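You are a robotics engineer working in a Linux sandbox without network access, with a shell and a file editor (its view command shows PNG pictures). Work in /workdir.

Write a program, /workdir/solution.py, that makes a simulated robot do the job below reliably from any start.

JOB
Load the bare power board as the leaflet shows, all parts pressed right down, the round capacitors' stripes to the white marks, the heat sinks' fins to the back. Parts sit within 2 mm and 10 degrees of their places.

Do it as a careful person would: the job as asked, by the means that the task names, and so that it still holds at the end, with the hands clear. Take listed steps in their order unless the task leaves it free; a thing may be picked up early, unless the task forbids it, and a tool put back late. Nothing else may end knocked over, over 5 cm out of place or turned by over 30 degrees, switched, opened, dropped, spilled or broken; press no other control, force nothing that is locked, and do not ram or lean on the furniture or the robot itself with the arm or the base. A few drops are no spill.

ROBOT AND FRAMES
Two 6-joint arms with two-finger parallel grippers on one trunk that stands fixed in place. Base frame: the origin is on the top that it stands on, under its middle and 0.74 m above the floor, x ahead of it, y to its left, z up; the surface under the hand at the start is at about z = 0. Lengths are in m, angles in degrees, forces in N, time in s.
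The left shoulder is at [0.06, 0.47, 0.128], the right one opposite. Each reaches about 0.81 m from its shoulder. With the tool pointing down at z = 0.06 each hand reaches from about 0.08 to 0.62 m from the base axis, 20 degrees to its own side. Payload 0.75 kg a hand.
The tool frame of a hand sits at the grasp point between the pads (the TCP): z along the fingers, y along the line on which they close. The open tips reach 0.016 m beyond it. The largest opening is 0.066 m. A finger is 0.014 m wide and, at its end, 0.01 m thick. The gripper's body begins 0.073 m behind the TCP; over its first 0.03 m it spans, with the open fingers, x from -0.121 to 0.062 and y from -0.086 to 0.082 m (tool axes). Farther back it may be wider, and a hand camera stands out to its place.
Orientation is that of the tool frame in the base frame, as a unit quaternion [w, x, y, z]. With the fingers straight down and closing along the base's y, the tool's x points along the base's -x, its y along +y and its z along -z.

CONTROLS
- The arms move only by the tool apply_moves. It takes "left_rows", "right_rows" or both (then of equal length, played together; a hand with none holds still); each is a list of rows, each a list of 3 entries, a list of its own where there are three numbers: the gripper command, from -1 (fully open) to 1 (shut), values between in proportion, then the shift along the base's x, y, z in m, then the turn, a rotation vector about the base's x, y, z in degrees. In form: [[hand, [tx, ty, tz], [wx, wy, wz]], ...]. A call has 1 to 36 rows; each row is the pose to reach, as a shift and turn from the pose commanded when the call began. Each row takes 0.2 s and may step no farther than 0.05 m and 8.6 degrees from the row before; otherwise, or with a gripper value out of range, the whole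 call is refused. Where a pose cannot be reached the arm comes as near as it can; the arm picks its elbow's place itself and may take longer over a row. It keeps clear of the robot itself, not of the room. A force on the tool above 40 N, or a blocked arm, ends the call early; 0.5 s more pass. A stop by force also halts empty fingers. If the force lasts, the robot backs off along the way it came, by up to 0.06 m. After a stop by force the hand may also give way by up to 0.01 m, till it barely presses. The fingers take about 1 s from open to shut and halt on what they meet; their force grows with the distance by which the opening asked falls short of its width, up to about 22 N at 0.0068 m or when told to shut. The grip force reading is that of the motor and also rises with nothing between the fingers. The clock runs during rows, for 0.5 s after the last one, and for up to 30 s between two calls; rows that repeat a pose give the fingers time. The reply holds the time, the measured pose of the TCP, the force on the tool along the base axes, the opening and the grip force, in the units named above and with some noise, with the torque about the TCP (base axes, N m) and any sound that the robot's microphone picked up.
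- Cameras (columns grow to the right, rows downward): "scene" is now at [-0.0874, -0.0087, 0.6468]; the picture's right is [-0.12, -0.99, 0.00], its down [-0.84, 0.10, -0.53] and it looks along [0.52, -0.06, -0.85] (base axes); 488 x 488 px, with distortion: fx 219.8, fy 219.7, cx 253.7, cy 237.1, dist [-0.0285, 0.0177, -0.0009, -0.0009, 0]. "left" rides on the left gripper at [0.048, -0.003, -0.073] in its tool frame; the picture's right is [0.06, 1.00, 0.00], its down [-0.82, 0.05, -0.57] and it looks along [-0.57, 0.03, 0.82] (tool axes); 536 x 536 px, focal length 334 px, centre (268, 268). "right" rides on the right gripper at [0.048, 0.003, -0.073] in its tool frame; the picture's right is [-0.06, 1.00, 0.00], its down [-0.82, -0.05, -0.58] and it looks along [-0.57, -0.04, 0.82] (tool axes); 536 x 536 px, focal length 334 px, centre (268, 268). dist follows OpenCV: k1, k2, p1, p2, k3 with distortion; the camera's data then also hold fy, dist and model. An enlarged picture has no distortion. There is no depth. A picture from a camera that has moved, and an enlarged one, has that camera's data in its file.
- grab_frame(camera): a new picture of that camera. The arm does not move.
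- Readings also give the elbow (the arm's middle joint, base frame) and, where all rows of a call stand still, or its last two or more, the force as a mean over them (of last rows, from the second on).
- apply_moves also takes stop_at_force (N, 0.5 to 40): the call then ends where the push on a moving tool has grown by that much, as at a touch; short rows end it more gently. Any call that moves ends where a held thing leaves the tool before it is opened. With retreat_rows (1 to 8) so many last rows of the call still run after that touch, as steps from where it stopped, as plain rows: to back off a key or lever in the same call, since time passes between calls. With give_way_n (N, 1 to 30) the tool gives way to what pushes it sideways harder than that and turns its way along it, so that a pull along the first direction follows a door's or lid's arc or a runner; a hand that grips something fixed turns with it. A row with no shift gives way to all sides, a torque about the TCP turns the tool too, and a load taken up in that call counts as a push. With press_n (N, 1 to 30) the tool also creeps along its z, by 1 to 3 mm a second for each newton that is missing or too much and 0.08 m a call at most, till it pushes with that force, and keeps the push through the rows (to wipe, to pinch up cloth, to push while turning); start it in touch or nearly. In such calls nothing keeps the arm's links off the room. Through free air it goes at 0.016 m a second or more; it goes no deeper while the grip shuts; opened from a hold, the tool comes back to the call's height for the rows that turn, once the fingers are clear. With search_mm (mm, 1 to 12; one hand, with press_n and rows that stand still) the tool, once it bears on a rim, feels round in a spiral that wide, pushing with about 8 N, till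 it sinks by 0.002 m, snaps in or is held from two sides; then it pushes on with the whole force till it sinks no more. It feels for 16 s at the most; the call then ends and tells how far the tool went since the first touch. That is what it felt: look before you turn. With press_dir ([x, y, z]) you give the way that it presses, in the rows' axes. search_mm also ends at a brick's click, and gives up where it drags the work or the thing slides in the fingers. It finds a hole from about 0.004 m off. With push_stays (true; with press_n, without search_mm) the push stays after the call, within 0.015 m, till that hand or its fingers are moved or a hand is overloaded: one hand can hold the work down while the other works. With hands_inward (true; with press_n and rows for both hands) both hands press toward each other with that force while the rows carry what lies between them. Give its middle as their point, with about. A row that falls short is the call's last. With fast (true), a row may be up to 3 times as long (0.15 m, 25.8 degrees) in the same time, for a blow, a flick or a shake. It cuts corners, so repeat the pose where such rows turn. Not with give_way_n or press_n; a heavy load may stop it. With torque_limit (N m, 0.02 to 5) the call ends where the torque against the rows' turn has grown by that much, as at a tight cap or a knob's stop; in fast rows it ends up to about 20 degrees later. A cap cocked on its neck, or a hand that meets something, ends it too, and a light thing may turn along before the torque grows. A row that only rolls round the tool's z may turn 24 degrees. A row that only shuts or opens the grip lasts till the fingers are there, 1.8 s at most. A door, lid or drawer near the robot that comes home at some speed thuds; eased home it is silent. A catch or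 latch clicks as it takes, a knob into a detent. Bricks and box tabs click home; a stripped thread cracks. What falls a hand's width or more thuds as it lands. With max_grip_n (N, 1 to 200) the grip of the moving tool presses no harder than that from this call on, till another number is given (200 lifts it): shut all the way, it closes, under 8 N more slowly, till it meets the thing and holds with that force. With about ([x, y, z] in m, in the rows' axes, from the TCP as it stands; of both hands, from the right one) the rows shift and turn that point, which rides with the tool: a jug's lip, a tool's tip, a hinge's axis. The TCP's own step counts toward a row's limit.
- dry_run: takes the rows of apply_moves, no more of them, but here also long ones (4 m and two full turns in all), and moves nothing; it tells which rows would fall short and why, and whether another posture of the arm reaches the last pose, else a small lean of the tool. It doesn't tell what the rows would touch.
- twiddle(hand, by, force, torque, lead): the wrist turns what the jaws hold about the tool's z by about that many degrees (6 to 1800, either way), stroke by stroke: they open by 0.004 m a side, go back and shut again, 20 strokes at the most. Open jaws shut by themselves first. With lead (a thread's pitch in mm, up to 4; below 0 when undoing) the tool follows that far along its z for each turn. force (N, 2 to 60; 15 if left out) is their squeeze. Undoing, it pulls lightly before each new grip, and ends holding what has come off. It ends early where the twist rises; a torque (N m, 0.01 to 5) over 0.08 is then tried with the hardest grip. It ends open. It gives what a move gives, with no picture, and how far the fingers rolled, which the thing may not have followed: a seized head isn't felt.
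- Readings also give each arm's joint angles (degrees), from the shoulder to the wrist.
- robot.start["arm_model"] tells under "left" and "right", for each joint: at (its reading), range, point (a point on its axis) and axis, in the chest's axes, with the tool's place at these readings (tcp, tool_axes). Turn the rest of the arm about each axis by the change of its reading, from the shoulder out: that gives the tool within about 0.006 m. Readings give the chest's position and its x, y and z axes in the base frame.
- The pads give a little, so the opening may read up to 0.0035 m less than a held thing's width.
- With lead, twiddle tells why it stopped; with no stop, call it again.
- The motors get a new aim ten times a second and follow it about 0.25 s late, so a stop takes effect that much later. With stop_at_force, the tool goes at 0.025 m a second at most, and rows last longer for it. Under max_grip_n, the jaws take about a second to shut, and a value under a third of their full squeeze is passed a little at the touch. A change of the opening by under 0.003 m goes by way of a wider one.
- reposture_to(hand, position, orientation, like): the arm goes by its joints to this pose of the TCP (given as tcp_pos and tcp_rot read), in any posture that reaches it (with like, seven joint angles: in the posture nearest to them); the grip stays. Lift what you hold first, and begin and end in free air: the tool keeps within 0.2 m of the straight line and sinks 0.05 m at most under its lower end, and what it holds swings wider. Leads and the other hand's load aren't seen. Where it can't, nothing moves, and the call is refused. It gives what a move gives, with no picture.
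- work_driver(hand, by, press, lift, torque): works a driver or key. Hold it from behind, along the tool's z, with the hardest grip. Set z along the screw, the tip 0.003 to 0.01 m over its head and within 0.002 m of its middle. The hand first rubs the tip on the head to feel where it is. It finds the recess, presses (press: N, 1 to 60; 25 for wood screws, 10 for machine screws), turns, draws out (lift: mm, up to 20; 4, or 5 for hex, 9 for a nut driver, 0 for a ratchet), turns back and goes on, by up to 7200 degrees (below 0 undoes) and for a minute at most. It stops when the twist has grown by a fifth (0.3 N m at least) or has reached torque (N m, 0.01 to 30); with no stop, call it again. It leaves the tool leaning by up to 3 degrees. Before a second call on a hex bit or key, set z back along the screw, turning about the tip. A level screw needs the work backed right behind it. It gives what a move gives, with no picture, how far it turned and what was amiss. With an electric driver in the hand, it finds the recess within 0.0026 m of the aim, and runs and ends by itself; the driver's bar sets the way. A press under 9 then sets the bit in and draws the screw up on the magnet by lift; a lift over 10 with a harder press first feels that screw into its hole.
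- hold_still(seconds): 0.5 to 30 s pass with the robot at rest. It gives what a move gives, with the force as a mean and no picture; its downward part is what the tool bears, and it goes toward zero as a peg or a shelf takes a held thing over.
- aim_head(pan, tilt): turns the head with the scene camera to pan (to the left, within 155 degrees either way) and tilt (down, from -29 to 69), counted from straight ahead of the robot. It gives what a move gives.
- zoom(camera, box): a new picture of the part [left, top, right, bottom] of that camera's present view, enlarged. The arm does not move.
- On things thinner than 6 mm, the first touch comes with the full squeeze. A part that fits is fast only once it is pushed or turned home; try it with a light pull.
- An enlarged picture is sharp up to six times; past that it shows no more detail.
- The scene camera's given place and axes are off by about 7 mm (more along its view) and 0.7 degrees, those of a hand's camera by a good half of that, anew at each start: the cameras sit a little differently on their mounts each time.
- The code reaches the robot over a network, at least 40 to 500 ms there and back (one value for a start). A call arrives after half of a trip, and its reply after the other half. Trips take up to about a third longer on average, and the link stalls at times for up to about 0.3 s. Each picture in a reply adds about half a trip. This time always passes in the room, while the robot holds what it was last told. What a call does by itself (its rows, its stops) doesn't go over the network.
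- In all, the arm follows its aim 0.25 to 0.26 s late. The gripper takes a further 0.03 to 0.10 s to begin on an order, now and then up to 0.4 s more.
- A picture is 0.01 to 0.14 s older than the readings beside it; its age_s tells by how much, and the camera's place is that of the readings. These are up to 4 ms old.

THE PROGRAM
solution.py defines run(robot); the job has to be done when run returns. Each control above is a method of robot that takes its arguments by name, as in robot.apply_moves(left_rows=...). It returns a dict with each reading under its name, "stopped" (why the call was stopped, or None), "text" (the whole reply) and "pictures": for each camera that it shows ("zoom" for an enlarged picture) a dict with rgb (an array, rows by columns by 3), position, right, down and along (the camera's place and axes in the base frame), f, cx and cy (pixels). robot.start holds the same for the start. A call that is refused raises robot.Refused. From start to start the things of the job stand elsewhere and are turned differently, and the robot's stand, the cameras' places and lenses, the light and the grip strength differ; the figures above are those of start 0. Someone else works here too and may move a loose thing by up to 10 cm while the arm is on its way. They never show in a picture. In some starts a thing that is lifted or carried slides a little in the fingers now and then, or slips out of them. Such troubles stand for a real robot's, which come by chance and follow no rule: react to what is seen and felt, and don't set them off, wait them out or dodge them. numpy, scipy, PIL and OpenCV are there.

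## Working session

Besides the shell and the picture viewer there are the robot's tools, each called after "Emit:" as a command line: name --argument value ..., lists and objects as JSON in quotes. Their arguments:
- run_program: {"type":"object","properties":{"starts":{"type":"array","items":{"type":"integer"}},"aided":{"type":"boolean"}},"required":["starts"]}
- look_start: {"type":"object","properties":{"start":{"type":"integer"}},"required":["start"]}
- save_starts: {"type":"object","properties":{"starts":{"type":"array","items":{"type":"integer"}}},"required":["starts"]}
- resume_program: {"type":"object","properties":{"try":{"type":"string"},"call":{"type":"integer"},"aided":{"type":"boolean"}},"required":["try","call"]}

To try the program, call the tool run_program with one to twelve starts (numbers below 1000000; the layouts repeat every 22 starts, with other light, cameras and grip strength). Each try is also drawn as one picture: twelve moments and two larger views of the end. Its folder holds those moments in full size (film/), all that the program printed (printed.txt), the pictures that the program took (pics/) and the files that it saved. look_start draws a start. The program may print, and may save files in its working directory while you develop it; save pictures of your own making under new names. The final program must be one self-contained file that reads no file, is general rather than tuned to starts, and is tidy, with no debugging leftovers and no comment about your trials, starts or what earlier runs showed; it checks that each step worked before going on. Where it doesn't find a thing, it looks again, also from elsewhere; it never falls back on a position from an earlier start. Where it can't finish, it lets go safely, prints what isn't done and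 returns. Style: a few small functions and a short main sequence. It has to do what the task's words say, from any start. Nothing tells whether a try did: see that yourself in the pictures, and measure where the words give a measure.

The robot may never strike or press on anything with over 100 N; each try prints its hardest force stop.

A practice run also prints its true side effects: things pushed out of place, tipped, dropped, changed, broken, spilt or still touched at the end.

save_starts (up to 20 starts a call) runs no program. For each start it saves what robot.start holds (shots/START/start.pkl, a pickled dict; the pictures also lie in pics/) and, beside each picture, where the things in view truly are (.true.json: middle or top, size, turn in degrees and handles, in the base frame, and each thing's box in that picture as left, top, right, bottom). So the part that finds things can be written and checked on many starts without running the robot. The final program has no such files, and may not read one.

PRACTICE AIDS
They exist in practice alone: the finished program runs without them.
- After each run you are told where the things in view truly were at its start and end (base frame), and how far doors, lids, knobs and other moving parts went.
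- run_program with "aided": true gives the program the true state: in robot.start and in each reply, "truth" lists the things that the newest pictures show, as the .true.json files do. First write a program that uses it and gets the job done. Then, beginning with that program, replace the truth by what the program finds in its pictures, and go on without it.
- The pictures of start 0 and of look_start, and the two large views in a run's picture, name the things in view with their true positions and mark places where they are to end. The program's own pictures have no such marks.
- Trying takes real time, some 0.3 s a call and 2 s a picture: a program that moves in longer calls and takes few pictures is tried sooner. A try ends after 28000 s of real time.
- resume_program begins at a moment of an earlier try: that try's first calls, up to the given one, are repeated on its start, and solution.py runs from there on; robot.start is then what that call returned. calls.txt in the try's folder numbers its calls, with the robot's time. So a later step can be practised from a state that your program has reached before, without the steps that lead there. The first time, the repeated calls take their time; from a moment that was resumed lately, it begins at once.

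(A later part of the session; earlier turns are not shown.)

```bash
cd /workdir; cat src/20_vision.py
```

```text
# ---------------------------------------------------------------- fitting shapes to pictures

HUES = {"yellow": (50, 10, 0.45), "orange": (20, 9, 0.55), "copper": (22, 12, 0.4), "red": (2, 9, 0.47),
        "brown": (12, 14, 0.27), "blue": (224, 16, 0.3), "teal": (177, 14, 0.42), "green": (135, 20, 0.36),
        "foam": (352, 24, 0.15), "board": (32, 9, 0.5)}
UNEVEN = ("ceramic", "copper", "hollow", "metal", "pin")


def soft(x):
    return 0.5 + 0.5 * np.tanh(x)


def sample(image, pixels):
    """Values of an image at an array of (column, row) positions."""
    flat = pixels.astype(np.float32).reshape(len(pixels), -1, 2)
    return cv2.remap(image, flat, None, cv2.INTER_LINEAR).reshape(pixels.shape[:-1] + image.shape[2:])


def likeness(hsv, colour):
    """How well pixels agree with a named colour, from 0 to 1."""
    hue, saturation, value = np.moveaxis(hsv, -1, 0)
    if colour in HUES:
        middle, spread, least = HUES[colour]
        off = (hue - middle + 180) % 360 - 180
        return np.exp(-0.5 * (off / spread) ** 4) * soft((saturation - least) / 0.08)
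    grey = soft((0.33 - saturation * np.minimum(1, value / 0.2)) / 0.06)
    if colour == "black":
        return grey * soft((0.42 - value) / 0.1)
    if colour == "white":
        return grey * soft((value - 0.27) / 0.07)
    return grey if colour in ("ceramic", "metal") else np.ones_like(hue)


def colour_gain(hsv, colour):
    """Evidence per mm2: a bright colour speaks for a shape, a grey can only speak against it."""
    return 0.1 * (likeness(hsv, colour) - (0.45 if colour in HUES else 1))


class View:
    """A picture with its camera's pose and the convex things known to block its sight."""

    def __init__(self, rgb, focal, centre, camera, screens=()):
        self.rgb, self.focal, self.centre = rgb, focal, np.array(centre)
        self.camera, self.screens = camera, list(screens)

    @property
    def eye(self):
        return self.camera[:3, 3]

    def moved(self, T):
        return View(self.rgb, self.focal, self.centre, T @ self.camera, [s.at(T) for s in self.screens])

    def project(self, points):
        local = (points - self.eye) @ self.camera[:3, :3]
        return self.centre + self.focal * local[..., :2] / np.maximum(local[..., 2:], 1e-3)

    def rays(self, pixels):
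        flat = (np.asarray(pixels, float) - self.centre) / self.focal
        return unit(np.insert(flat, 2, 1, axis=-1) @ self.camera[:3, :3].T)

    def on_level(self, pixels, height):
        rays = self.rays(pixels)
        return self.eye + rays * (height - self.eye[2]) / np.minimum(rays[..., 2:], -1e-3)

    def shows(self, points, margin=3):
        pixels = self.project(points)
        inside = ((pixels > margin) & (pixels < len(self.rgb) - 1 - margin)).all(-1)
        return inside & ~blocked(points, self.eye, self.screens) if self.screens else inside

    def flattened(self, image, frame, step, half):
        """An image of this view laid on the frame's x-y plane: a square of 2 half + 1 pixels about its origin."""
        lens = np.array([[self.focal, 0, self.centre[0]], [0, self.focal, self.centre[1]], [0, 0, 1]])
        grid = np.array([[step, 0, -step * half], [0, step, -step * half], [0, 0, 0], [0, 0, 1]])
        return cv2.warpPerspective(image, lens @ (inv(self.camera) @ frame @ grid)[:3], (2 * half + 1,) * 2,
                                   flags=cv2.INTER_LINEAR | cv2.WARP_INVERSE_MAP, borderMode=cv2.BORDER_REPLICATE)

    @property
    @lru_cache(maxsize=4)
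    def hsv(self):
        return cv2.cvtColor(cv2.GaussianBlur(self.rgb.astype(np.float32) / 255, (0, 0), 1), cv2.COLOR_RGB2HSV)

    @property
    @lru_cache(maxsize=4)
    def slopes(self):
        """Column and row derivatives of log colour, scaled so that a step reads as its height."""
        log = cv2.GaussianBlur(np.log(self.rgb.astype(np.float32) + 25), (0, 0), 1.1)
        return [cv2.Sobel(log, -1, *order, scale=0.25) for order in ((1, 0), (0, 1))]

    @property
    @lru_cache(maxsize=4)
    def paleness(self):
        return cv2.GaussianBlur(np.log(self.rgb[..., 2].astype(np.float32) + 25), (0, 0), 0.7)

    def contrast(self, pixels, normals):
        """Strength of the edges that run across the normals."""
        dx, dy = (sample(s, pixels) for s in self.slopes)
        nx, ny = normals[..., :1].astype(np.float32), normals[..., 1:].astype(np.float32)
        across, along = dx * nx + dy * ny, dx * ny - dy * nx
        return np.sqrt(np.maximum(np.einsum("...c,...c", across, across) - 3 * np.einsum("...c,...c", along, along), 0))


def support(contrast):
    return contrast ** 2 / (contrast ** 2 + 0.06 ** 2)


def probe(view, points, tangents, reach, steps=10):
    """Pixels on short lines across the given edges, the lines' directions in the picture and in space."""
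    pixels = view.project(points)
    along = unit(view.project(points + 0.1 * tangents) - pixels)
    normals = along[:, ::-1] * (-1, 1)
    scale = view.focal / ((points - view.eye) @ view.camera[:3, 2])
    offsets = np.linspace(-reach, reach, 2 * steps + 1)
    lines = pixels[:, None] + normals[:, None] * (scale[:, None] * offsets)[..., None]
    flat = (pixels - view.centre) / view.focal
    ways = np.c_[normals, -(normals * flat).sum(1)] @ view.camera[:3, :3].T
    return lines, normals, ways


def best_peak(profiles, reach, quality):
    """Offset and merit of the best peak of each profile, the nearer ones being preferred."""
    offsets = np.linspace(-reach, reach, profiles.shape[1])
    left, middle, right = profiles[:, :-2], profiles[:, 1:-1], profiles[:, 2:]
    merit = quality(middle) * ((middle >= left) & (middle > right)) * np.exp(-2 * (offsets[1:-1] / reach) ** 2)
    row, k = np.arange(len(profiles)), merit.argmax(1)
    bend = np.minimum((left - 2 * middle + right)[row, k], -1e-6)
    fine = np.clip(0.5 * (left - right)[row, k] / bend, -0.5, 0.5)
    return offsets[k + 1] + fine * (offsets[1] - offsets[0]), merit[row, k]


def solve_step(jacobian, offsets, weights, scale, stiffness, pull):
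    """A robust Gauss-Newton step; the prior has the given stiffness and wants the step `pull`."""
    x = np.zeros(jacobian.shape[1])
    for _ in range(3):
        w = weights / (1 + ((offsets - jacobian @ x) / scale) ** 2)
        x = np.linalg.solve(jacobian.T @ (jacobian * w[:, None]) + stiffness,
                            jacobian.T @ (w * offsets) + stiffness @ pull)
    return x


def shown_edges(shape, T, view):
    points, tangents, weights = shape.edges_from(apply(inv(T), view.eye))
    keep = view.shows(apply(T, points))
    return points[keep], tangents[keep], weights[keep]


def trust(degrees, mm, axes=np.eye(3)):
    """The stiffness of a prior pose that may be off by so much about and along each of the axes."""
    axes = np.kron(np.eye(2), axes)
    return axes * 0.4 / np.r_[np.ones(3) * degrees * DEG, np.ones(3) * mm] ** 2 @ axes.T


def refine(shape, T, views, reaches=(2.5, 2, 1.5, 1, 0.7, 0.5), stiffness=trust(20, 4.5)):
    """Moves a pose until the shape's edges lie on those in the views."""
    start = T
    for count, reach in enumerate(reaches):
        if count % 2 == 0:
            edges = [shown_edges(shape, T, view) for view in views]
        middle, rows = apply(T, shape.middle), []
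        for view, (points, tangents, weights) in zip(views, edges):
            if len(points):
                points = apply(T, points)
                lines, normals, ways = probe(view, points, tangents @ T[:3, :3].T, reach)
                offsets, merit = best_peak(shape.signal(view, lines, normals), reach,
                                           lambda c: support(c) * (0.6 + 0.4 * np.tanh(c / 0.4)))
                rows.append(np.c_[cross(points - middle, ways), ways, offsets, merit * weights])
        if not rows:
            break
        rows = np.concatenate(rows)
        pull = np.r_[rotvec(start @ inv(T)), apply(start, shape.middle) - middle]
        x = solve_step(rows[:, :6], rows[:, 6], rows[:, 7], reach / 2.5, stiffness, pull)
        T = shift(x[3:]) @ turn(x[:3], middle) @ T
    return T


def edge_merit(shape, T, view, reach=0.55):
    """The shape's edge points that should show in a view, their weights and how clearly they do."""
    points, tangents, weights = shown_edges(shape, T, view)
    if not len(points):
        return points, weights, weights
    lines, normals, _ = probe(view, apply(T, points), tangents @ T[:3, :3].T, reach, 5)
    return points, weights, best_peak(shape.signal(view, lines, normals), reach, support)[1]


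def face_evidence(shape, T, view, edges):
    """Faces should have their colours, and the plain ones no edges but the shape's own."""
    points, areas, colours = shape.faces_from(apply(inv(T), view.eye))
    points = apply(T, points)
    areas, pixels = areas * view.shows(points), view.project(points)
    column, row = pixels.round().astype(int).clip(0, len(view.rgb) - 1).T
    apart = cdist(pixels, view.project(apply(T, edges))).min(1) * norm(T[:3, 3] - view.eye) / view.focal
    busy = (apart > 1.2) * support(norm(np.c_[view.slopes[0][row, column], view.slopes[1][row, column]], axis=1) / 1.5)
    return sum(areas[colours == k] @ (colour_gain(view.hsv[row, column], c) - 0.5 * busy * (c not in UNEVEN))[colours == k]
               for k, c in enumerate(shape.colours))


def judge(shape, T, views):
    """The evidence that the shape has this pose, and the share of its edges that are seen."""
    score, found, total = 0.0, 0.0, 1e-6
    for view in views:
        points, weights, merit = edge_merit(shape, T, view)
        if len(points):
            score += weights @ (merit - 0.35) + face_evidence(shape, T, view, points)
            found, total = found + weights @ merit, total + weights.sum()
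    return score, found / total


@lru_cache(maxsize=None)
def templates(shape):
    """Sparse outlines and colours of a shape from all sides, for the coarse search."""
    def spread(weights, count):
        return np.searchsorted(np.cumsum(weights), (np.arange(count) + 0.5) / count * weights.sum())

    result = []
    for sight in directions(200):
        R, eye = facing(sight).T, shape.middle - 200 * sight
        points, tangents, weights = shape.edges_from(eye)
        spots, areas, colours = shape.faces_from(eye)
        i, j = spread(weights, 56), spread(areas, 20)
        local = (np.r_[points[i], spots[j]] - shape.middle) @ R.T
        flat = (local[:, 0] + 1j * local[:, 1]) / (1 + local[:, 2] / 200)
        heading = tangents[i] @ R.T
        result.append((R, flat, np.arctan2(heading[:, 0], -heading[:, 1]), colours[j], weights.sum(), areas.sum()))
    return [np.array(column) for column in zip(*result)]


def evidence_maps(shape, view, frame, size):
    """Edge evidence in 12 directions, then colour evidence, on a 1 mm grid in the frame's x-y plane."""
    flat = View(view.flattened(view.rgb, frame, 0.2, 5 * size + 2), 1, (0, 0), frame)
    dx, dy = flat.slopes
    xx, yy, xy = (dx * dx).sum(-1), (dy * dy).sum(-1), (dx * dy).sum(-1)
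    strength = support(np.sqrt(np.hypot(xx - yy, 2 * xy)) / 1.5)
    heading = np.arctan2(2 * xy, xx - yy)
    maps = []
    for angle in np.arange(12) * np.pi / 6:
        match = cv2.blur(strength * np.exp(4 * (np.cos(heading - angle) - 1)), (2, 2))
        near = cv2.dilate(match, np.ones((5, 5)))[2::5, 2::5]
        maps.append(0.5 * near + 0.5 * cv2.dilate(near, cv2.getStructuringElement(cv2.MORPH_CROSS, (3, 3))))
    maps += [colour_gain(flat.hsv[2::5, 2::5], colour) * 5 + 0.5 for colour in shape.colours]
    return (np.array(maps).clip(0, 1) * 255).astype(np.uint8)


def guesses(shape, view, place, slack, count):
    """The likeliest rough poses of a shape whose middle appears within slack of a place."""
    frame = pose(facing(unit(place - view.eye)), place)
    size = int(shape.radius * 1.1 + slack + 2)
    maps = evidence_maps(shape, view, frame, size)
    windows = np.lib.stride_tricks.sliding_window_view(maps, (2 * slack + 1,) * 2, axis=(1, 2))
    rotations, flat, heading, colours, length, area = templates(shape)
    found = []
    for angle in np.arange(30) * np.pi / 15:
        at = flat * np.exp(1j * angle) + (size - slack) * (1 + 1j)
        layer = np.c_[np.round((heading + angle) / np.pi * 12).astype(int) % 12, colours + 12]
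        values = windows[layer, at.imag.round().astype(int), at.real.round().astype(int)].reshape(*at.shape, -1)
        edge = values[:, :56].sum(1, dtype=np.uint16) / np.float32(56 * 255)
        tint = values[:, 56:].sum(1, dtype=np.uint16) / np.float32(20 * 255)
        score = (edge - 0.42) * length[:, None] + (tint - 0.5) / 5 * area[:, None]
        for k in np.argsort(-score.max(1))[:12]:
            row, column = divmod(score[k].argmax(), 2 * slack + 1)
            T = frame @ pose(spin(2, angle) @ rotations[k], (column - slack, row - slack, 0)) @ shift(-shape.middle)
            found.append((score[k].max(), T))
    return distinct(shape, found, count, 20 * DEG, 4)


def distinct(shape, scored, count, angle, distance):
    """The best poses of (score, pose) pairs, without near copies."""
    chosen = []
    for _, T in sorted(scored, key=lambda pair: -pair[0]):
        if not any(np.sum(T[:3, :3] * (U @ twin)[:3, :3]) > 1 + 2 * np.cos(angle)
                   and norm(apply(T, shape.middle) - apply(U, shape.middle)) < distance
                   for U in chosen for twin in twins(shape)):
            chosen.append(T)
            if len(chosen) == count:
                break
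    return chosen


@lru_cache(maxsize=None)
def twins(shape):
    """The turns that leave a shape looking the same."""
    if shape is SHAPES["fuse"]:
        return [turn(a * X) @ turn(b * Z) for a in np.arange(12) * np.pi / 6 for b in (0, np.pi)]
    return [np.eye(4)] + [turn(np.pi * Z)] * all(shape is not SHAPES[name] for name in ("heat sink", *CANS))


@lru_cache(maxsize=None)
def lookalikes(shape):
    """The turns that leave a shape's body in about the same space."""
    if round_axis(shape) == 2:
        turns = [spin(0, a) @ spin(2, b) for a in (0, np.pi) for b in np.arange(12) * np.pi / 6]
    else:
        turns = [R for R in Rotation.create_group("O").as_matrix() if abs(abs(R) @ shape.half - shape.half).max() < 3.6]
    return distinct(shape, [(0, pose(R, shape.middle - R @ shape.middle)) for R in turns], 24, 0.1, 1)


Fit = namedtuple("Fit", "score share pose")


def score_of(fit):
    return fit.score


def convincing(fit):
    return fit.score > 8 and fit.share + min(fit.score, 80) / 1000 > 0.555


def best_fit(shape, starts, views, **options):
    poses = [refine(shape, T, views, **options) for T in starts]
    return max((Fit(*judge(shape, T, views), T) for T in poses), key=score_of)


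def best_way_round(shape, fit, views):
    """Tries a fitted shape the other ways round in which it fills about the same space."""
    starts = [fit.pose @ other for other in lookalikes(shape)]
    return max(fit, best_fit(shape, starts, views, reaches=(1.5, 1.5, 1.2, 1, 1, 0.7, 0.7, 0.5)), key=score_of)


def laid_flat(shape, T):
    """The nearest pose in which one of the shape's axes is upright."""
    k = abs(T[2, :3]).argmax()
    axis = T[:3, k] * np.sign(T[2, k])
    return turn(unit(cross(axis, Z)) * np.arccos(min(axis[2], 1)), apply(T, shape.middle)) @ T


def spot_fit(shape, views, place, slack, count, starts=()):
    """The best of so many tries at fitting a shape near a place."""
    rough = guesses(shape, views[-1], place, slack, count)
    flat = distinct(shape, [(-k, laid_flat(shape, T)) for k, T in enumerate(rough)], count // 2, 8 * DEG, 2)
    return best_fit(shape, [*starts, *rough, *flat], views)


def locate(shape, views, place, slack, starts=()):
    """The pose of a shape that lies near a place, whichever way up it is."""
    return by_stripe(shape, best_way_round(shape, spot_fit(shape, views, place, slack, 12, starts), views), views)


def promising(shape, poses, moves, view, count):
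    """Of all the poses shifted by all the moves, those whose edges lie best on the picture's."""
    scored = []
    for T in poses:
        points, tangents, weights = shown_edges(shape, T, view)
        if len(points):
            lines, normals, ways = probe(view, apply(T, points), tangents @ T[:3, :3].T, 9, 60)
            profiles = cv2.dilate(support(view.contrast(lines, normals[:, None])), np.ones((1, 5)))
            crossings = (ways @ moves.T / 0.15 + 60).round().astype(int).clip(0, 120)
            scores = weights @ (np.take_along_axis(profiles, crossings, 1) - 0.45)
            scored += [(scores[k], shift(moves[k]) @ T) for k in np.argsort(-scores)[:15]]
    return distinct(shape, scored, count, 5 * DEG, 1.5)


def follow_up(shape, T, view, turns, plane, stiffness):
    """The fit of a shape that is still at a pose, or was turned and then shifted a little in a plane."""
    moves = np.array(list(product(np.arange(-6, 6.1, 0.6), repeat=2))) @ plane
    stayed = best_fit(shape, [T], [view], stiffness=stiffness)
    starts = promising(shape, [turned @ T for turned in turns], moves, view, 5)
    moved = best_fit(shape, [T, *starts], [view], reaches=(1.5, 1.2, 1, 0.8, 0.6, 0.5), stiffness=stiffness)
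    return moved if moved.score > stayed.score + 3 else stayed


def stripe_angle(shape, T, view):
    """How far round a can's top its stripe is from where this pose has it; zero if that does not show."""
    angles = np.arange(-180, 180, 5) * DEG
    ring = apply(T, spin(2, angles)[:, :, 0] * 0.78 * shape.half[0] + 2 * shape.half[2] * Z)
    if round_axis(shape) != 2 or unit(view.eye - ring[0]) @ T[:3, 2] < 0.5 or not view.shows(ring).all():
        return 0.0
    pale = np.log(sample(view.rgb, view.project(ring)).min(1) + 25.0)
    weights = (pale - np.median(pale)).clip(0) ** 2
    direction = weights @ np.exp(1j * angles)
    return np.angle(direction) if abs(direction) > max(0.3, 0.7 * weights.sum()) else 0.0


def by_stripe(shape, fit, views):
    """A can's fit turned to where a view shows its stripe."""
    for view in views:
        angle = stripe_angle(shape, fit.pose, view)
        if abs(angle) > 12 * DEG:
            note("stripe", angle / DEG)
            return best_fit(shape, [fit.pose @ turn(angle * Z)], views, reaches=(1, 0.7, 0.5), stiffness=trust(6, 1))
    return fit
```

```bash
cd /workdir; cat src/25_board.py src/30_arm.py
```

```text
# ---------------------------------------------------------------- the board

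BOARD_TOP = 37.5
Slot = namedtuple("Slot", "name x y z", defaults=[0.0])
SLOTS = [Slot("fuse", -57, -69, 6.1), Slot("fuse cover", -57, -69),
         Slot("output header", 98, -69), Slot("mains header", -106, -69),
         Slot("bridge rectifier", -100, 64), Slot("relay", 2, -30),
         Slot("mains capacitor", -48, -30), Slot("mains capacitor", -2, -69),
         Slot("ring choke", 52, -30), Slot("line choke", -98, -30),
         Slot("output capacitor", 60, 17), Slot("output capacitor", 100, 17), Slot("output capacitor", 100, -30),
         Slot("standby transformer", 45, -69), Slot("main transformer", 6, 17),
         Slot("heat sink", -37, 64), Slot("heat sink", 38, 64),
         Slot("reservoir capacitor", -100, 17), Slot("reservoir capacitor", -52, 17)]
RAILS = [box(x, (-95, 95), (-38, 5)) for x in ((-140, -122), (118, 136))]
HOLDER = [box((-146, 143), (-99, 99), (-38, -26)), box((-124, 120), (-90, 90), (-38, 0)), *RAILS]
CLIPS = [box(x, (-73.5, -64.5), (0, 8.4)) for x in ((-73.5, -66.5), (-47.5, -40.5))]


class Print:
    """The white outlines on the board, in the board's frame: x to its right, y to its back."""
    middle = np.zeros(3)

    def __init__(self):
        rows = []
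        for slot in SLOTS[2:]:
            shape = SHAPES[slot.name]
            centre, (a, b) = np.r_[shape.middle[:2] + slot[1:3], 0], shape.half[:2] + 0.7
            if slot.name in CANS:
                angles = np.arange(85 * DEG, 275 * DEG, 2 / a)
                rows += [np.r_[centre + a * R[:, 0], R[:, 1]] for R in spin(2, angles)]
            else:
                for along, across, length, offset in ((X, Y, a, b), (Y, X, b, a)):
                    rows += [np.r_[centre + t * along + side * offset * across, along]
                             for side in (-1, 1) for t in np.linspace(2 - length, length - 2, int(length))]
        self.points, self.tangents = np.hsplit(np.array(rows), 2)

    def edges_from(self, eye):
        return self.points, self.tangents, np.full(len(self.points), 2.0)

    @staticmethod
    def signal(view, lines, normals):
        """How much paler each pixel is than both its sides."""
        side = normals[:, None] * max(2.0, view.focal / (view.eye[2] - BOARD_TOP) * 0.9)
        flanks = np.maximum(sample(view.paleness, lines + side), sample(view.paleness, lines - side))
        return np.maximum(sample(view.paleness, lines) - flanks, 0)


PRINT = Print()


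def fit_print(T, view, reaches, stiffness):
    T = refine(PRINT, T, [view], reaches, stiffness)
    _, weights, merit = edge_merit(PRINT, T, view, 0.8)
    return Fit(weights @ (merit - 0.3), weights @ merit / (weights.sum() + 1), T)


def search_print(view, centre, span, headings):
    """The board's pose, sought within a span about a centre and at the given headings."""
    frame = shift((*centre[:2], BOARD_TOP))
    flat = cv2.morphologyEx(view.flattened(view.paleness, frame, 0.5, 2 * span + 300), cv2.MORPH_TOPHAT, np.ones((7, 7)))
    hsv = view.flattened(view.hsv, frame, 2, span // 2 + 75)
    lines = cv2.resize(support(flat / 3), hsv.shape[:2], interpolation=cv2.INTER_AREA)
    lines *= cv2.blur(likeness(hsv, "board"), (7, 7)) + 0.1
    lines = cv2.GaussianBlur(lines, (0, 0), 1) - cv2.GaussianBlur(lines, (0, 0), 4)
    peaks = []
    for heading, scale in product(headings, (0.93, 1, 1.07)):
        template = np.zeros((150, 150), np.float32)
        column, row, _ = (PRINT.points @ spin(2, heading).T * scale / 2 + 75).round().astype(int).clip(0, 149).T
        np.add.at(template, (row, column), 1)
        _, score, _, place = cv2.minMaxLoc(cv2.matchTemplate(lines, template, cv2.TM_CCORR))
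        middle = np.r_[centre[:2] + 2 * np.array(place) - span, BOARD_TOP]
        peaks.append((score, pose(spin(2, heading), view.eye + (middle - view.eye) / scale)))
    fits = [fit_print(T, view, (8, 8, 6, 5, 4, 3, 2, 1.5, 1, 1), trust(36, 20))
            for _, T in sorted(peaks, key=lambda peak: -peak[0])[:4]]
    return max(fits, key=score_of)
# ---------------------------------------------------------------- one arm

SHOULDERS = {"left": (60, 470, 128.35), "right": (60, -470, 128.35)}
UPPER_ARM, FOREARM, HAND = np.array([59.55, 0, 300]), 300.0, 200.0
LOWEST = np.array([-165, -95, 10, -165, 14, -165]) * DEG
HIGHEST = np.array([165, 66, 170, 165, 121, 165]) * DEG
GIVE = np.array([0.14, 0.13, 0.13, 1.0, 0.9, 1.0]) * DEG / 1000
SAG = np.array([1, 1, 1, 0.7, 0.3, 1])
FRICTION = np.array([0.17, 0.23, 0.2, 0.12, 0.2, 0.1]) * DEG
LOAD_FRICTION = np.array([0, 0.5, 0.5, 0.1, 0.1, 0.1])
TIP, PAD, WIDEST = 16 * Z, 10 * Z, 66.0
CAMERA_PLACES = {"left": (48, -3.2, -73), "right": (48, 3.2, -73)}

# A finger's cross-sections: distance from its tip, extent along x, extent outward from its pad.
FINGER_END = ((0, -7, 7, 0, 10), (36, -7, 7, 0, 10))
FINGER_ROOT = ((29, -9, 9, 0, 17), (36, -18, 15, 0, 24), (60, -22, 20, 0, 30), (89, -28, 28, 0, 38))
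FINGER_AS_SEEN = ((0, -1.4, 9.4, 0, 1.7), (70, -26.3, 29.5, 7, 35.3), (89, -26.3, 29.5, 8.9, 35.3))


def chain(q):
    """The poses of upper arm, forearm and tool, from the shoulder."""
    waist = spin(2, q[..., 0])
    upper = waist @ spin(1, q[..., 1])
    fore = waist @ spin(1, q[..., 1] + q[..., 2] - np.pi / 2)
    tool = fore @ spin(0, q[..., 3]) @ spin(1, q[..., 4]) @ spin(0, q[..., 5]) @ spin(1, np.pi / 2)
    elbow = upper @ UPPER_ARM
    return pose(upper), pose(fore, elbow), pose(tool, elbow + FOREARM * fore[..., 0] + HAND * tool[..., 2])


def angles_for(T):
    """Joint angles for tool poses given from the shoulder."""
    wrist, upper = T[..., :3, 3] - HAND * T[..., :3, 2], norm(UPPER_ARM)
    reach, crook = norm(wrist, axis=-1), np.arctan2(UPPER_ARM[0], UPPER_ARM[2])
    waist = np.arctan2(wrist[..., 1], wrist[..., 0])
    raised = np.arccos(np.clip((upper ** 2 + reach ** 2 - FOREARM ** 2) / (2 * upper * reach), -1, 1))
    shoulder = np.arccos(wrist[..., 2] / reach) - raised - crook
    elbow = np.arccos(np.clip((reach ** 2 - upper ** 2 - FOREARM ** 2) / (2 * upper * FOREARM), -1, 1)) + crook
    fore = spin(2, waist) @ spin(1, shoulder + elbow - np.pi / 2)
    N = np.swapaxes(fore, -1, -2) @ T[..., :3, :3] @ spin(1, -np.pi / 2)
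    return np.stack([waist, shoulder, elbow, np.arctan2(N[..., 1, 0], -N[..., 2, 0]),
                     np.arccos(np.clip(N[..., 0, 0], -1, 1)), np.arctan2(N[..., 0, 1], N[..., 0, 2])], -1)


def leeway(q):
    """How far joint angles are from their limits; the elbow keeps clear of the stretched arm."""
    return np.minimum(q - LOWEST - [0, 0, 22 * DEG, 0, 0, 0], HIGHEST - q).min(-1)


def give(q, push=np.zeros(3)):
    """How far the joints' aims must lead them to bear the arm's weight and a push of the tool (N)."""
    def energy(angles):
        _, fore, tool = chain(angles)
        weights = 8.3 * fore[..., 2, 3] + 4.2 * apply(fore, FOREARM * X)[..., 2] + 9.3 * apply(tool, (-15, 0, -118))[..., 2]
        return SAG * weights + apply(tool, TIP) @ push

    return GIVE * (energy(q[..., None, :] + 1e-5 * np.eye(6)) - energy(q[..., None, :])) / 1e-5


def finger_corners(sections, side, width):
    return np.array([(x, side * (width / 2 + y), TIP[2] - depth) for depth, back, front, inner, outer in sections
                     for x in (back, front) for y in (inner, outer)], float)


@lru_cache(maxsize=None)
def fingers(width, *pieces):
    """Both fingers at this opening, as the solids that touch things or else as the given pieces."""
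    return [Solid(finger_corners(sections, side, width)) for side in (-1, 1)
            for sections in pieces or (FINGER_END, FINGER_ROOT)]


PALM = [box((-22, 22), (-86, 86), (-103, -73)), box((-40, 40), (-40, 40), (-225, -100)),
        box((20, 72), (-18, 18), (-110, -64)), box((-122, -20), (-32, 32), (-158, -86))]
PALM_POINTS = np.concatenate([
    list(product(*[np.linspace(a, b, int((b - a) / 55) + 2) for a, b in zip(s.corners.min(0), s.corners.max(0))]))
    for s in PALM])
LIMBS = [box((-40, 75), (-45, 45), (0, 330)), box((-35, 300), (-35, 35), (-35, 35))]
LIMB_POINTS = [np.array(list(product((-40, 75), (-45, 45), np.linspace(130, 330, 5)))),
               np.array(list(product(np.linspace(-35, 300, 8), (-35, 35), (-35, 35))))]


@lru_cache(maxsize=None)
def hand_points(width):
    """Points on the outside of a hand with this opening, closest together at the finger tips."""
    end = [(x, width / 2 + y, TIP[2] - depth) for depth in (0, 4, 8, 13, 18, 24) for x in (-7, 0, 7) for y in (0, 5, 10)
           if depth == 0 or y == 10 or (x and not y)]
    finger = np.r_[end, finger_corners(FINGER_ROOT, 1, width)]
    return np.concatenate([finger * (1, -1, 1), finger, PALM_POINTS])


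def camera_pose(picture):
    axes = Rotation.from_matrix(np.stack([picture[k] for k in ("right", "down", "along")], 1))
    return pose(axes.as_matrix(), 1000 * picture["position"])


class Arm:
    """What is known of an arm: its readings, its commanded pose, its errors and what it holds."""

    def __init__(self, name, start):
        self.name, self.shoulder = name, shift(SHOULDERS[name])
        self.read(start)
        picture = start["pictures"][name]
        self.focal, self.pixels = picture["f"], len(picture["rgb"])
        self.given_mount = inv(self.nominal(self.q)) @ camera_pose(picture)
        self.tool_offset = shift(self.given_mount[:3, 3] - CAMERA_PLACES[name])
        self.set_errors(np.zeros(18))
        self.guess_aim()
        self.opening, self.load = WIDEST, None

    def read(self, reply):
        self.readings = reply[f"{self.name}_joint angles"]
        angles = np.delete(self.readings, 2) * DEG
        T = self.nominal(angles * (-1, 1, 1, -1, 1, -1) if self.name == "left" else angles)
        T[:3, 3] = 1000 * np.array(reply[f"{self.name}_tcp_pos"])
        self.q = self.nominal_angles(T)
        self.width = 1000 * reply[f"{self.name}_gripper_width"]
        self.force = np.array(reply[f"{self.name}_contact_force"])

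    def set_errors(self, errors):
        """Six joint offsets, then small moves of the camera's mount and of the arm's foot."""
        self.errors, self.offsets = errors, errors[:6]
        self.mount = inv(self.tool_offset) @ self.given_mount @ nudge(errors[6:12])
        self.foot = self.shoulder @ nudge(errors[12:])

    def nominal(self, q):
        return self.shoulder @ chain(q)[2]

    def nominal_angles(self, T):
        return angles_for(inv(self.shoulder) @ T)

    def links(self, q=None):
        """Where upper arm, forearm and tool truly are at these joint readings."""
        upper, fore, tool = (self.foot @ T for T in chain((self.q if q is None else q) + self.offsets))
        return upper, fore, tool @ self.tool_offset

    def tool(self, q=None):
        return self.links(q)[2]

    def solve(self, T):
        return angles_for(inv(self.foot) @ T @ inv(self.tool_offset)) - self.offsets

    def miss(self, T):
        """How far the finger tips are from where this pose has them."""
        return apply(self.tool(), TIP) - apply(T, TIP)

    @property
    def carried(self):
        """The load as it lies in the room."""
        return Part(self.load.name, self.tool() @ self.load.pose)

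    @property
    def gap(self):
        return round(self.width if self.load else self.opening)

    def points(self, q):
        """Points on the outside of the arm and its load."""
        upper, fore, tool = self.links(q)
        load = [apply(tool @ self.load.pose, self.load.shape.hull.corners)] if self.load else []
        return np.concatenate([apply(upper, LIMB_POINTS[0]), apply(fore, LIMB_POINTS[1]),
                               apply(tool, hand_points(self.gap)), *load], -2)

    def solids(self, q=None, seen=False):
        """The arm with its load, or else the bare arm as it is seen."""
        upper, fore, tool = self.links(q)
        hand = fingers(self.gap, FINGER_AS_SEEN) if seen else fingers(self.gap)
        load = [self.load.solid] if self.load and not seen else []
        return [LIMBS[0].at(upper), LIMBS[1].at(fore), *[solid.at(tool) for solid in hand + PALM + load]]

    def room(self, q, solids, enough):
        """How far the arm and its load keep from the solids, and the hand from its own upper arm."""
        upper, _, tool = self.links(q)
        own = clearance(apply(inv(upper) @ tool, PALM_POINTS), LIMBS[:1], enough) + 12
        return np.minimum(clearance(self.points(q), solids, enough).min(-1), own.min(-1))

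    def aims_along(self, path, push=np.zeros(3)):
        """Joint aims that lead the joints along a path, against weight and friction."""
        senses, sense, lead = [], np.zeros(6), give(path, push)
        for step in np.diff(path, axis=0, prepend=[self.q]):
            sense = np.where(abs(step) > 0.03 * DEG, np.sign(step), sense)
            senses.append(sense)
        return path + lead + senses * (FRICTION + LOAD_FRICTION * abs(lead))

    def guess_aim(self):
        """For when the robot has set the commanded pose itself."""
        self.aim, self.aim_known = self.nominal(self.q + give(self.q, -self.force)), False
```

```bash
cd /workdir; cat src/35_rig.py src/40_calibrate.py src/42_bench.py
```

```text
# ---------------------------------------------------------------- moving and looking

def octagon(middle, radius, height):
    corners = spin(2, (np.arange(8) + 0.5) * np.pi / 4)[:, :, 0] * radius / np.cos(np.pi / 8)
    return Solid(np.r_[corners, corners + height * Z] + (*middle[:2], 0))


FIXTURES = [box((-2000, 2000), (-2000, 2000), (-500, 0)), octagon((0, 0), 60, 70),
            box((-120, 30), (-30, 30), (0, 900)),
            *[octagon(foot, *size) for foot in SHOULDERS.values() for size in ((102, 20), (60, 165))]]
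KEEP_OUT = [Solid(lathe([(118, 0), (118, 80), (85, 100)], "", at=(*foot[:2], 0), sides=16).corners)
            for foot in SHOULDERS.values()]
DOWNWARD, NEVER = spin(1, np.pi), 1e6


def spaced(arm, waypoints):
    """Joint angles along waypoints in equal steps of about one row each."""
    corners = np.array([arm.q, *waypoints])
    fine = np.concatenate([np.linspace(a, b, 25) for a, b in zip(corners, corners[1:])])
    T = arm.nominal(fine)
    steps = np.maximum(norm(np.diff(T[:, :3, 3], axis=0), axis=1) / 40, norm(rotvec(T[1:] @ inv(T[:-1])), axis=1) / (7 * DEG))
    return fine, np.r_[0, np.cumsum(np.maximum(steps, abs(np.diff(fine, axis=0)).max(1) / (12 * DEG)))]


def eased(count):
    """Shares of a way at each row, starting and ending gently."""
    speeds = np.minimum(1, np.minimum(np.arange(1, count + 1), np.arange(count, 0, -1)) / 2.5)
    return np.cumsum(speeds) / speeds.sum()


class Rig:
    """The robot's two arms and cameras."""

    def __init__(self, robot):
        self.robot = robot
        self.arms = [Arm(name, robot.start) for name in SHOULDERS]

    def other(self, arm):
        return self.arms[arm is self.arms[0]]

    def read(self, reply):
        for arm in self.arms:
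            arm.read(reply)

    def relax(self, arm):
        """Commands the pose that the arm has: that ends any push and makes the commanded pose known."""
        T = arm.nominal(arm.q + give(arm.q))
        with suppress(self.robot.Refused):
            self.read(self.robot.reposture_to(
                hand=arm.name, position=(T[:3, 3] / 1000).tolist(), like=list(arm.readings),
                orientation=np.roll(Rotation.from_matrix(T[:3, :3]).as_quat(), 1).tolist()))
            arm.aim, arm.aim_known = T, True

    def send(self, poses, **options):
        """One call that plays commanded poses; tells why it was stopped, if it was."""
        rows = {f"{arm.name}_rows": [[1 - 2 * arm.opening / WIDEST, ((T[:3, 3] - arm.aim[:3, 3]) / 1000).tolist(),
                                      (rotvec(T @ inv(arm.aim)) / DEG).tolist()] for T in Ts]
                for arm, Ts in poses.items()}
        try:
            reply = self.robot.apply_moves(**rows, **options)
        except self.robot.Refused as refusal:
            raise Trouble(f"a move was refused ({refusal})") from None
        self.read(reply)
        note("reply", reply)
        for arm, Ts in poses.items():
            arm.aim = Ts[-1]
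        for arm in self.arms if reply["stopped"] else poses if options else []:
            arm.guess_aim()
            self.relax(arm)
        for arm in self.arms:
            if arm.load and arm.width < 0.5:
                part, arm.load = arm.carried, None
                raise Lost(part, "has slipped out of the fingers")
        return reply["stopped"]

    def play(self, poses):
        """Plays commanded poses, with more rows put in where a step is too long."""
        tracks = np.stack([[arm.aim, *Ts] for arm, Ts in poses.items()], 1)
        rows = []
        for a, b in zip(tracks, tracks[1:]):
            spins, shifts = rotvec(b @ inv(a)), (b - a)[:, :3, 3]
            count = int(max(norm(spins, axis=1).max() / (8.5 * DEG), norm(shifts, axis=1).max() / 49)) + 1
            rows += [pose(Rotation.from_rotvec(spins * t).as_matrix() @ a[:, :3, :3], a[:, :3, 3] + shifts * t)
                     for t in np.arange(1, count + 1) / count]
        for chunk in np.array_split(np.array(rows), (len(rows) + 35) // 36):
            stopped = self.send(dict(zip(poses, np.swapaxes(chunk, 0, 1))))
            if stopped:
                raise Trouble(f"a move was stopped ({stopped})")

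    def follow(self, routes):
        """Leads arms through their joint waypoints together."""
        for arm in routes:
            if not arm.aim_known:
                self.relax(arm)
        ways = {arm: spaced(arm, waypoints) for arm, waypoints in routes.items()}
        shares, poses = eased(int(max(length[-1] for _, length in ways.values()) + 2.5)), {}
        for arm, (fine, length) in ways.items():
            path = np.stack([np.interp(shares * length[-1], length, column) for column in fine.T], 1)
            poses[arm] = arm.nominal(arm.aims_along(path))
        self.play(poses)
        for arm, waypoints in routes.items():
            miss = arm.miss(arm.tool(waypoints[-1]))
            if norm(miss) > 7:
                note("missed", arm.name, miss, arm.q / DEG, waypoints[-1] / DEG)
                self.relax(arm)
            if norm(miss) > 25:
                raise Trouble(f"the {arm.name} arm did not arrive")

    def step(self, arm, T, push=np.zeros(3)):
        """A short straight move of the tool; joints that are nearly there are left alone."""
        here = arm.tool()
        spin_by, shift_by = rotvec(T @ inv(here)), (T - here)[:3, 3]
        count = int(max(norm(shift_by) / 12, norm(spin_by) / (4 * DEG))) + 1
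        path = arm.solve(np.array([shift(shift_by * t) @ turn(spin_by * t, here[:3, 3]) @ here for t in eased(count)]))
        if leeway(path).min() < min(leeway(arm.q), 0) - 8 * DEG:
            raise DeadEnd(f"a step is out of the {arm.name} arm's reach")
        path = np.where(abs(path - arm.q).max(0) > 0.05 * DEG, path, arm.q)
        self.play({arm: arm.nominal(arm.aims_along(path, push))})

    def settle(self, arm, T, within, tries):
        """Steps until the finger tips are within a distance (one, or one for each axis) of their place."""
        for _ in range(tries):
            if norm(arm.miss(T) / within) < 1:
                break
            self.step(arm, T)

    def bear_down(self, arm, T, force):
        """Pushes the tool down with about this force, keeping it over a pose."""
        self.step(arm, shift((arm.miss(T)[2] - 1.5) * Z) @ T, -force * Z)

    def feel_round(self, arm):
        """Lets the tool feel in a spiral for where its load sinks in."""
        self.send({arm: [arm.aim] * 2}, press_n=12, press_dir=[0, 0, -1], search_mm=4)

    def grip(self, arm, opening, push=np.zeros(3)):
        """Sets the opening, with the arm aimed where it is so that it does not creep on."""
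        arm.opening = float(np.clip(opening, 0, WIDEST))
        self.play({arm: [arm.nominal(arm.q + give(arm.q, push))]})

    def look(self, arm, at=None, span=70.0):
        """A picture of the arm's camera; about a point, it is enlarged to show a span of mm."""
        if at is None:
            picture = self.robot.grab_frame(camera=arm.name)["pictures"][arm.name]
            given = camera_pose(picture)
        else:
            size, local = arm.pixels, apply(inv(arm.tool() @ arm.mount), at)
            half = np.clip(arm.focal * span / local[2], size / 6, size - 2) / 2
            centre = np.clip(arm.focal * local[:2] / local[2] + size / 2, half, size - half)
            picture = self.robot.zoom(camera=arm.name, box=np.r_[centre - half, centre + half].tolist())
            picture = picture["pictures"]["zoom"]
            given = camera_pose(picture)
        arm.q = arm.nominal_angles(given @ inv(arm.given_mount))
        screens = [s.at(arm.tool()) for s in fingers(round(arm.width), FINGER_AS_SEEN)]
        screens += self.other(arm).solids(seen=True)
        return View(picture["rgb"], picture["f"], (picture["cx"] - 0.5, picture["cy"] - 0.5),
                    arm.tool() @ arm.mount, screens)


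def free_along(arm, waypoints, solids, margin):
    """Whether the way keeps its margin, or as much of it as its two ends have."""
    fine, length = spaced(arm, waypoints)
    at = np.linspace(0, length[-1], int(length[-1] * 2.5) + 3)
    path = np.stack([np.interp(at, length, column) for column in fine.T], 1)
    room = arm.room(path, solids, margin + 1)
    needed = np.minimum(margin, np.minimum(room[0] + 4 * at, room[-1] + 4 * at[::-1]) - 1)
    return (room >= needed).all()


def route(arm, goal, solids, margin=18):
    """Joint waypoints to a goal, by way of raised or drawn-in poses if the direct way is not free."""
    def detours(q):
        T = arm.tool(q)
        back, inward = -T[:3, 2], unit((arm.tool(resting(arm)) - T)[:3, 3])
        moves = [60 * Z, 50 * back, 130 * Z, 60 * back + 80 * Z, 200 * Z, 130 * inward]
        options = [arm.solve(shift(move) @ T) for move in moves]
        options += [q + np.array([0, -a, b, 0, 0, 0]) * DEG for a, b in ((12, 0), (25, 5), (40, 30))]
        return [[]] + [[v] for v in options if leeway(v) > -5 * DEG and abs(v - q).max() < 60 * DEG]

    middle = [[], [np.r_[(arm.q[0] + goal[0]) / 2, -25 * DEG, 90 * DEG, (arm.q[3:] + goal[3:]) / 2]]]
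    ways = [a + m + b + [goal] for m in middle for a in detours(arm.q) for b in detours(goal)]
    ways.sort(key=lambda way: norm(np.diff([arm.q, *way], axis=0) * (3, 3, 2, 1, 1, 1), axis=1).sum())
    for way in ways:
        if free_along(arm, way, solids, margin):
            return way
    return None


def effort(arm, q):
    """About how many seconds the way to these joint angles takes."""
    return norm((q - arm.q) * (2.2, 2.2, 1.5, 1.3, 1.3, 1.3), axis=-1)


def strain(q):
    """The cost of a posture near the joints' limits or with the forearm rolled far."""
    room = leeway(q)
    return np.where(room > 0, 2 * np.exp(-abs(room) / (5 * DEG)) + 0.3 * q[..., 3] ** 2 + 0.05 * q[..., 5] ** 2, NEVER)


def viewpoints(arm, target, distances, sights, solids, margin=15):
    """Free joint angles from which the camera sees a target above its fingers, and their lines of sight."""
    cameras = np.array([pose(facing(sight), target - distance * sight) for distance in distances for sight in sights])
    rolls = pose(spin(2, np.arange(12) * np.pi / 6) @ spin(0, -8 * DEG))
    cameras = (cameras[:, None] @ rolls).reshape(-1, 4, 4)
    q = arm.solve(cameras @ inv(arm.mount))
    good = np.flatnonzero(leeway(q) > 0)
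    good = good[arm.room(q[good], solids, margin + 1) > margin]
    return q[good], unit(target - cameras[good, :3, 3])


def downward_sights(steepest, count=200):
    return np.array([-Z] + [s for s in directions(count) if -s[2] > np.cos(steepest * DEG)])


def travel(rig, goals, solids):
    """Brings arms to joint angles by free ways: together if they stay apart, else one after the other."""
    ways = {arm: route(arm, q, solids + rig.other(arm).solids()) for arm, q in goals.items()}
    if None not in ways.values() and (len(ways) == 1 or stay_apart(ways)):
        return rig.follow(ways)
    for arm in sorted(goals, key=lambda arm: ways[arm] is None):
        way = route(arm, goals[arm], solids + rig.other(arm).solids())
        if way is None:
            raise DeadEnd(f"no free way for the {arm.name} arm")
        rig.follow({arm: way})


def stay_apart(ways):
    paths = []
    for arm, waypoints in ways.items():
        fine, length = spaced(arm, waypoints)
        paths.append(fine[np.searchsorted(length, np.linspace(0, length[-1], 20)).clip(0, len(fine) - 1)])
    first, second = ways
    return all(clearance(first.points(a), second.solids(b)).min() > 15 for a, b in zip(*paths))


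def resting(arm):
    side = np.sign(arm.shoulder[1, 3])
    return arm.solve(pose(spin(2, -side * 20 * DEG) @ DOWNWARD, (290, side * 420, 210)))


def park(rig, arm, solids):
    if effort(arm, resting(arm)) > 0.3:
        travel(rig, {arm: resting(arm)}, solids)


def bring(rig, arm, q, solids):
    """Brings an arm to joint angles; the other one withdraws if it is near the way there."""
    other, goals = rig.other(arm), {arm: q}
    if clearance(arm.points(np.linspace(arm.q, q, 6)), other.solids(), 60).min() < 50:
        goals[other] = resting(other)
    travel(rig, goals, solids)


def visit(rig, arm, target, distances, sights, solids):
    """Brings a camera to the handiest of the given viewpoints."""
    options, _ = viewpoints(arm, target, distances, sights, solids)
    if not len(options):
        raise DeadEnd("no viewpoint is in reach")
    arm.opening = WIDEST
    bring(rig, arm, options[(effort(arm, options) + strain(options)).argmin()], solids)
# ---------------------------------------------------------------- calibrating on the board's print

ERROR_SPREAD = np.r_[np.array([0.7, 0.7, 0.7, 3, 3, 3, 0.4, 0.4, 0.4]) * DEG, 4, 4, 4,
                     np.array([0.3, 0.3, 0.05]) * DEG, 5, 5, 4]
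Sighting = namedtuple("Sighting", "arm q points rays")


def board_pose(x, y, heading):
    return pose(spin(2, heading), (x, y, BOARD_TOP))


def heading_of(T):
    return np.arctan2(T[1, 0], T[0, 0])


def sighting(arm, view, fit):
    points, _, merit = edge_merit(PRINT, fit.pose, view, 0.8)
    points = points[merit > 0.5]
    points = points[::len(points) // 16 + 1]
    return Sighting(arm, arm.q, points, unit(apply(inv(view.camera) @ fit.pose, points)))


def fit_errors(arms, sightings, board):
    """Sets the arms' errors to agree with the sightings; gives the board's pose and each one's misfit."""
    def misfits(x):
        for arm, errors in zip(arms, x[3:].reshape(2, -1)):
            arm.set_errors(errors * ERROR_SPREAD)
        T = board_pose(x[0], x[1], x[2] / 100)
        return [(unit(apply(inv(s.arm.tool(s.q) @ s.arm.mount) @ T, s.points)) - s.rays) / 0.003 for s in sightings]

    start = np.r_[board[:2, 3], 100 * heading_of(board), *[arm.errors / ERROR_SPREAD for arm in arms]]
    x = least_squares(lambda x: np.r_[np.concatenate(misfits(x)).ravel(), x[3:]], start, method="lm").x
    return board_pose(x[0], x[1], x[2] / 100), [norm(m, axis=1).mean() for m in misfits(x)]


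def varied(candidates, taken, count, start):
    """Joint angles that differ most from each other, in a short order."""
    weights, chosen = np.array([2, 2, 2, 1.3, 1.6, 0.6]), []
    for _ in range(count):
        chosen.append(candidates[cdist(candidates * weights, (taken + chosen) * weights).min(1).argmax()])
    tours = np.array([[start, *order] for order in permutations(chosen)])
    return list(tours[norm(np.diff(tours, axis=1), axis=2).sum(1).argmin(), 1:])


def find_board(rig, solids):
    """The board's rough pose, from overhead views of one hand or else the other."""
    for arm, y in zip(rig.arms * 2, (60, -60, 220, -220)):
        park(rig, rig.other(arm), solids)
        visit(rig, arm, np.array([340, y, 0]), (340, 300), downward_sights(20), solids)
        fit = search_print(rig.look(arm), np.array([340, y]), 220, np.arange(90) * 4 * DEG)
        if fit.score > 150 and fit.share > 0.5:
            return board_pose(*fit.pose[:2, 3], heading_of(fit.pose))
    raise Trouble("the board was not found")


def calibrate(rig):
    """Learns both arms' errors from varied views of the board; gives the board's pose."""
    solids = FIXTURES + KEEP_OUT + [LOW_THINGS.at(shift(25 * Z)), *[LEAFLET.at(shift((290, y, 40))) for y in (-230, 230)]]
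    board, sightings = find_board(rig, solids), []
    for arm in rig.arms:
        other = rig.other(arm)
        park(rig, other, solids)
        around = solids + other.solids()
        spots = [apply(board, (x, 0, 0)) for x in (-50, 50)]
        options = np.concatenate([viewpoints(arm, spot, (170, 240), downward_sights(42), around, 25)[0] for spot in spots])
        options = options[(abs(options[:, 3]) < 75 * DEG) & (abs(options[:, 5]) < 110 * DEG)]
        for q in varied(options, [options.mean(0)], 7, arm.q):
            travel(rig, {arm: q}, solids)
            view = rig.look(arm)
            fit = search_print(view, board[:2, 3], 44, heading_of(board) + np.arange(-9, 10, 3) * DEG)
            if fit.score > 150 and fit.share > 0.55:
                sightings.append(sighting(arm, view, fit))
                board, misfits = fit_errors(rig.arms, sightings, board)
    note("calibrated", np.array(misfits), board, *[a.errors / ERROR_SPREAD for a in rig.arms])
    if min(sum(s.arm is arm for s in sightings) for arm in rig.arms) < 5 or max(misfits) > 2.5:
        raise Trouble("the views of the board disagree")
    return board
# ---------------------------------------------------------------- where everything is

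PLAIN = 30.0
MAT_TOP, FOAM_TOP = 7.0, 15.0
MAT = box((-160, 160), (-450, 450), (-9, MAT_TOP))
FOAMS = [box((-125, 125), (y - 120, y + 120), (0, FOAM_TOP)) for y in (-300, 300)]
LEAFLET = Solid(np.array([(x, y, z) for y in (-212, 212) for x, z in ((176, 0), (312, 268), (330, 0))], float))
LOW_THINGS = box((60, 900), (-900, 900), (0, 50))


class Part:
    """A part with its pose (in the room, or in the tool's frame while it is held) and the evidence for it."""

    def __init__(self, name, T, score=99.0):
        self.name, self.shape, self.pose, self.score = name, SHAPES[name], T, score

    @property
    def middle(self):
        return apply(self.pose, self.shape.middle)

    @property
    def solid(self):
        return self.shape.hull.at(self.pose)


def hovering(part, solids):
    """How far a part seems to float over the solids; pins that stick in the foam do not count."""
    gaps = clearance(apply(part.pose, part.shape.corners), solids)
    stuck = part.pose[2, 2] > 0.99 and gaps.min() < -2.5
    return gaps[part.shape.corners[:, 2] >= (0 if stuck else -PIN)].min()


class Bench:
    """The board, the furniture round it, the loose parts that are known and the slots that are filled."""

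    def __init__(self, board):
        self.board, self.loose, self.filled = board, [], []
        self.mistakes, self.astray = [], {}
        self.furnish(board[:2, 3], 16)

    def furnish(self, middle, leaflet_shift):
        self.mat = shift((*middle, 0))
        self.foams = [foam.at(self.mat) for foam in FOAMS]
        self.leaflet = LEAFLET.at(self.mat @ shift(leaflet_shift * Y))

    def forget(self, part):
        """Strikes a part from the record; one that had been seen plainly is to be sought near there."""
        self.loose = [other for other in self.loose if other is not part]
        self.mistakes.append(part.middle)
        if part.score > PLAIN:
            self.astray[part.name] = part.middle

    def seat(self, slot):
        return self.board @ shift(slot[1:])

    @property
    def holder(self):
        return [s.at(self.board) for s in HOLDER]

    @property
    def furniture(self):
        return FIXTURES + self.foams + [MAT.at(self.mat), self.leaflet] + self.holder

    @property
    def seated(self):
        return [Part(slot.name, self.seat(slot)) for slot in self.filled]

    def solids(self, *without):
        parts = [part for part in self.loose if part not in without] + self.seated
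        return self.furniture + [s.at(self.board) for s in CLIPS] + [part.solid for part in parts]

    @property
    def no_go(self):
        """What the arms keep clear of on their ways, unknown low things included."""
        return self.solids() + KEEP_OUT + [LOW_THINGS]
```

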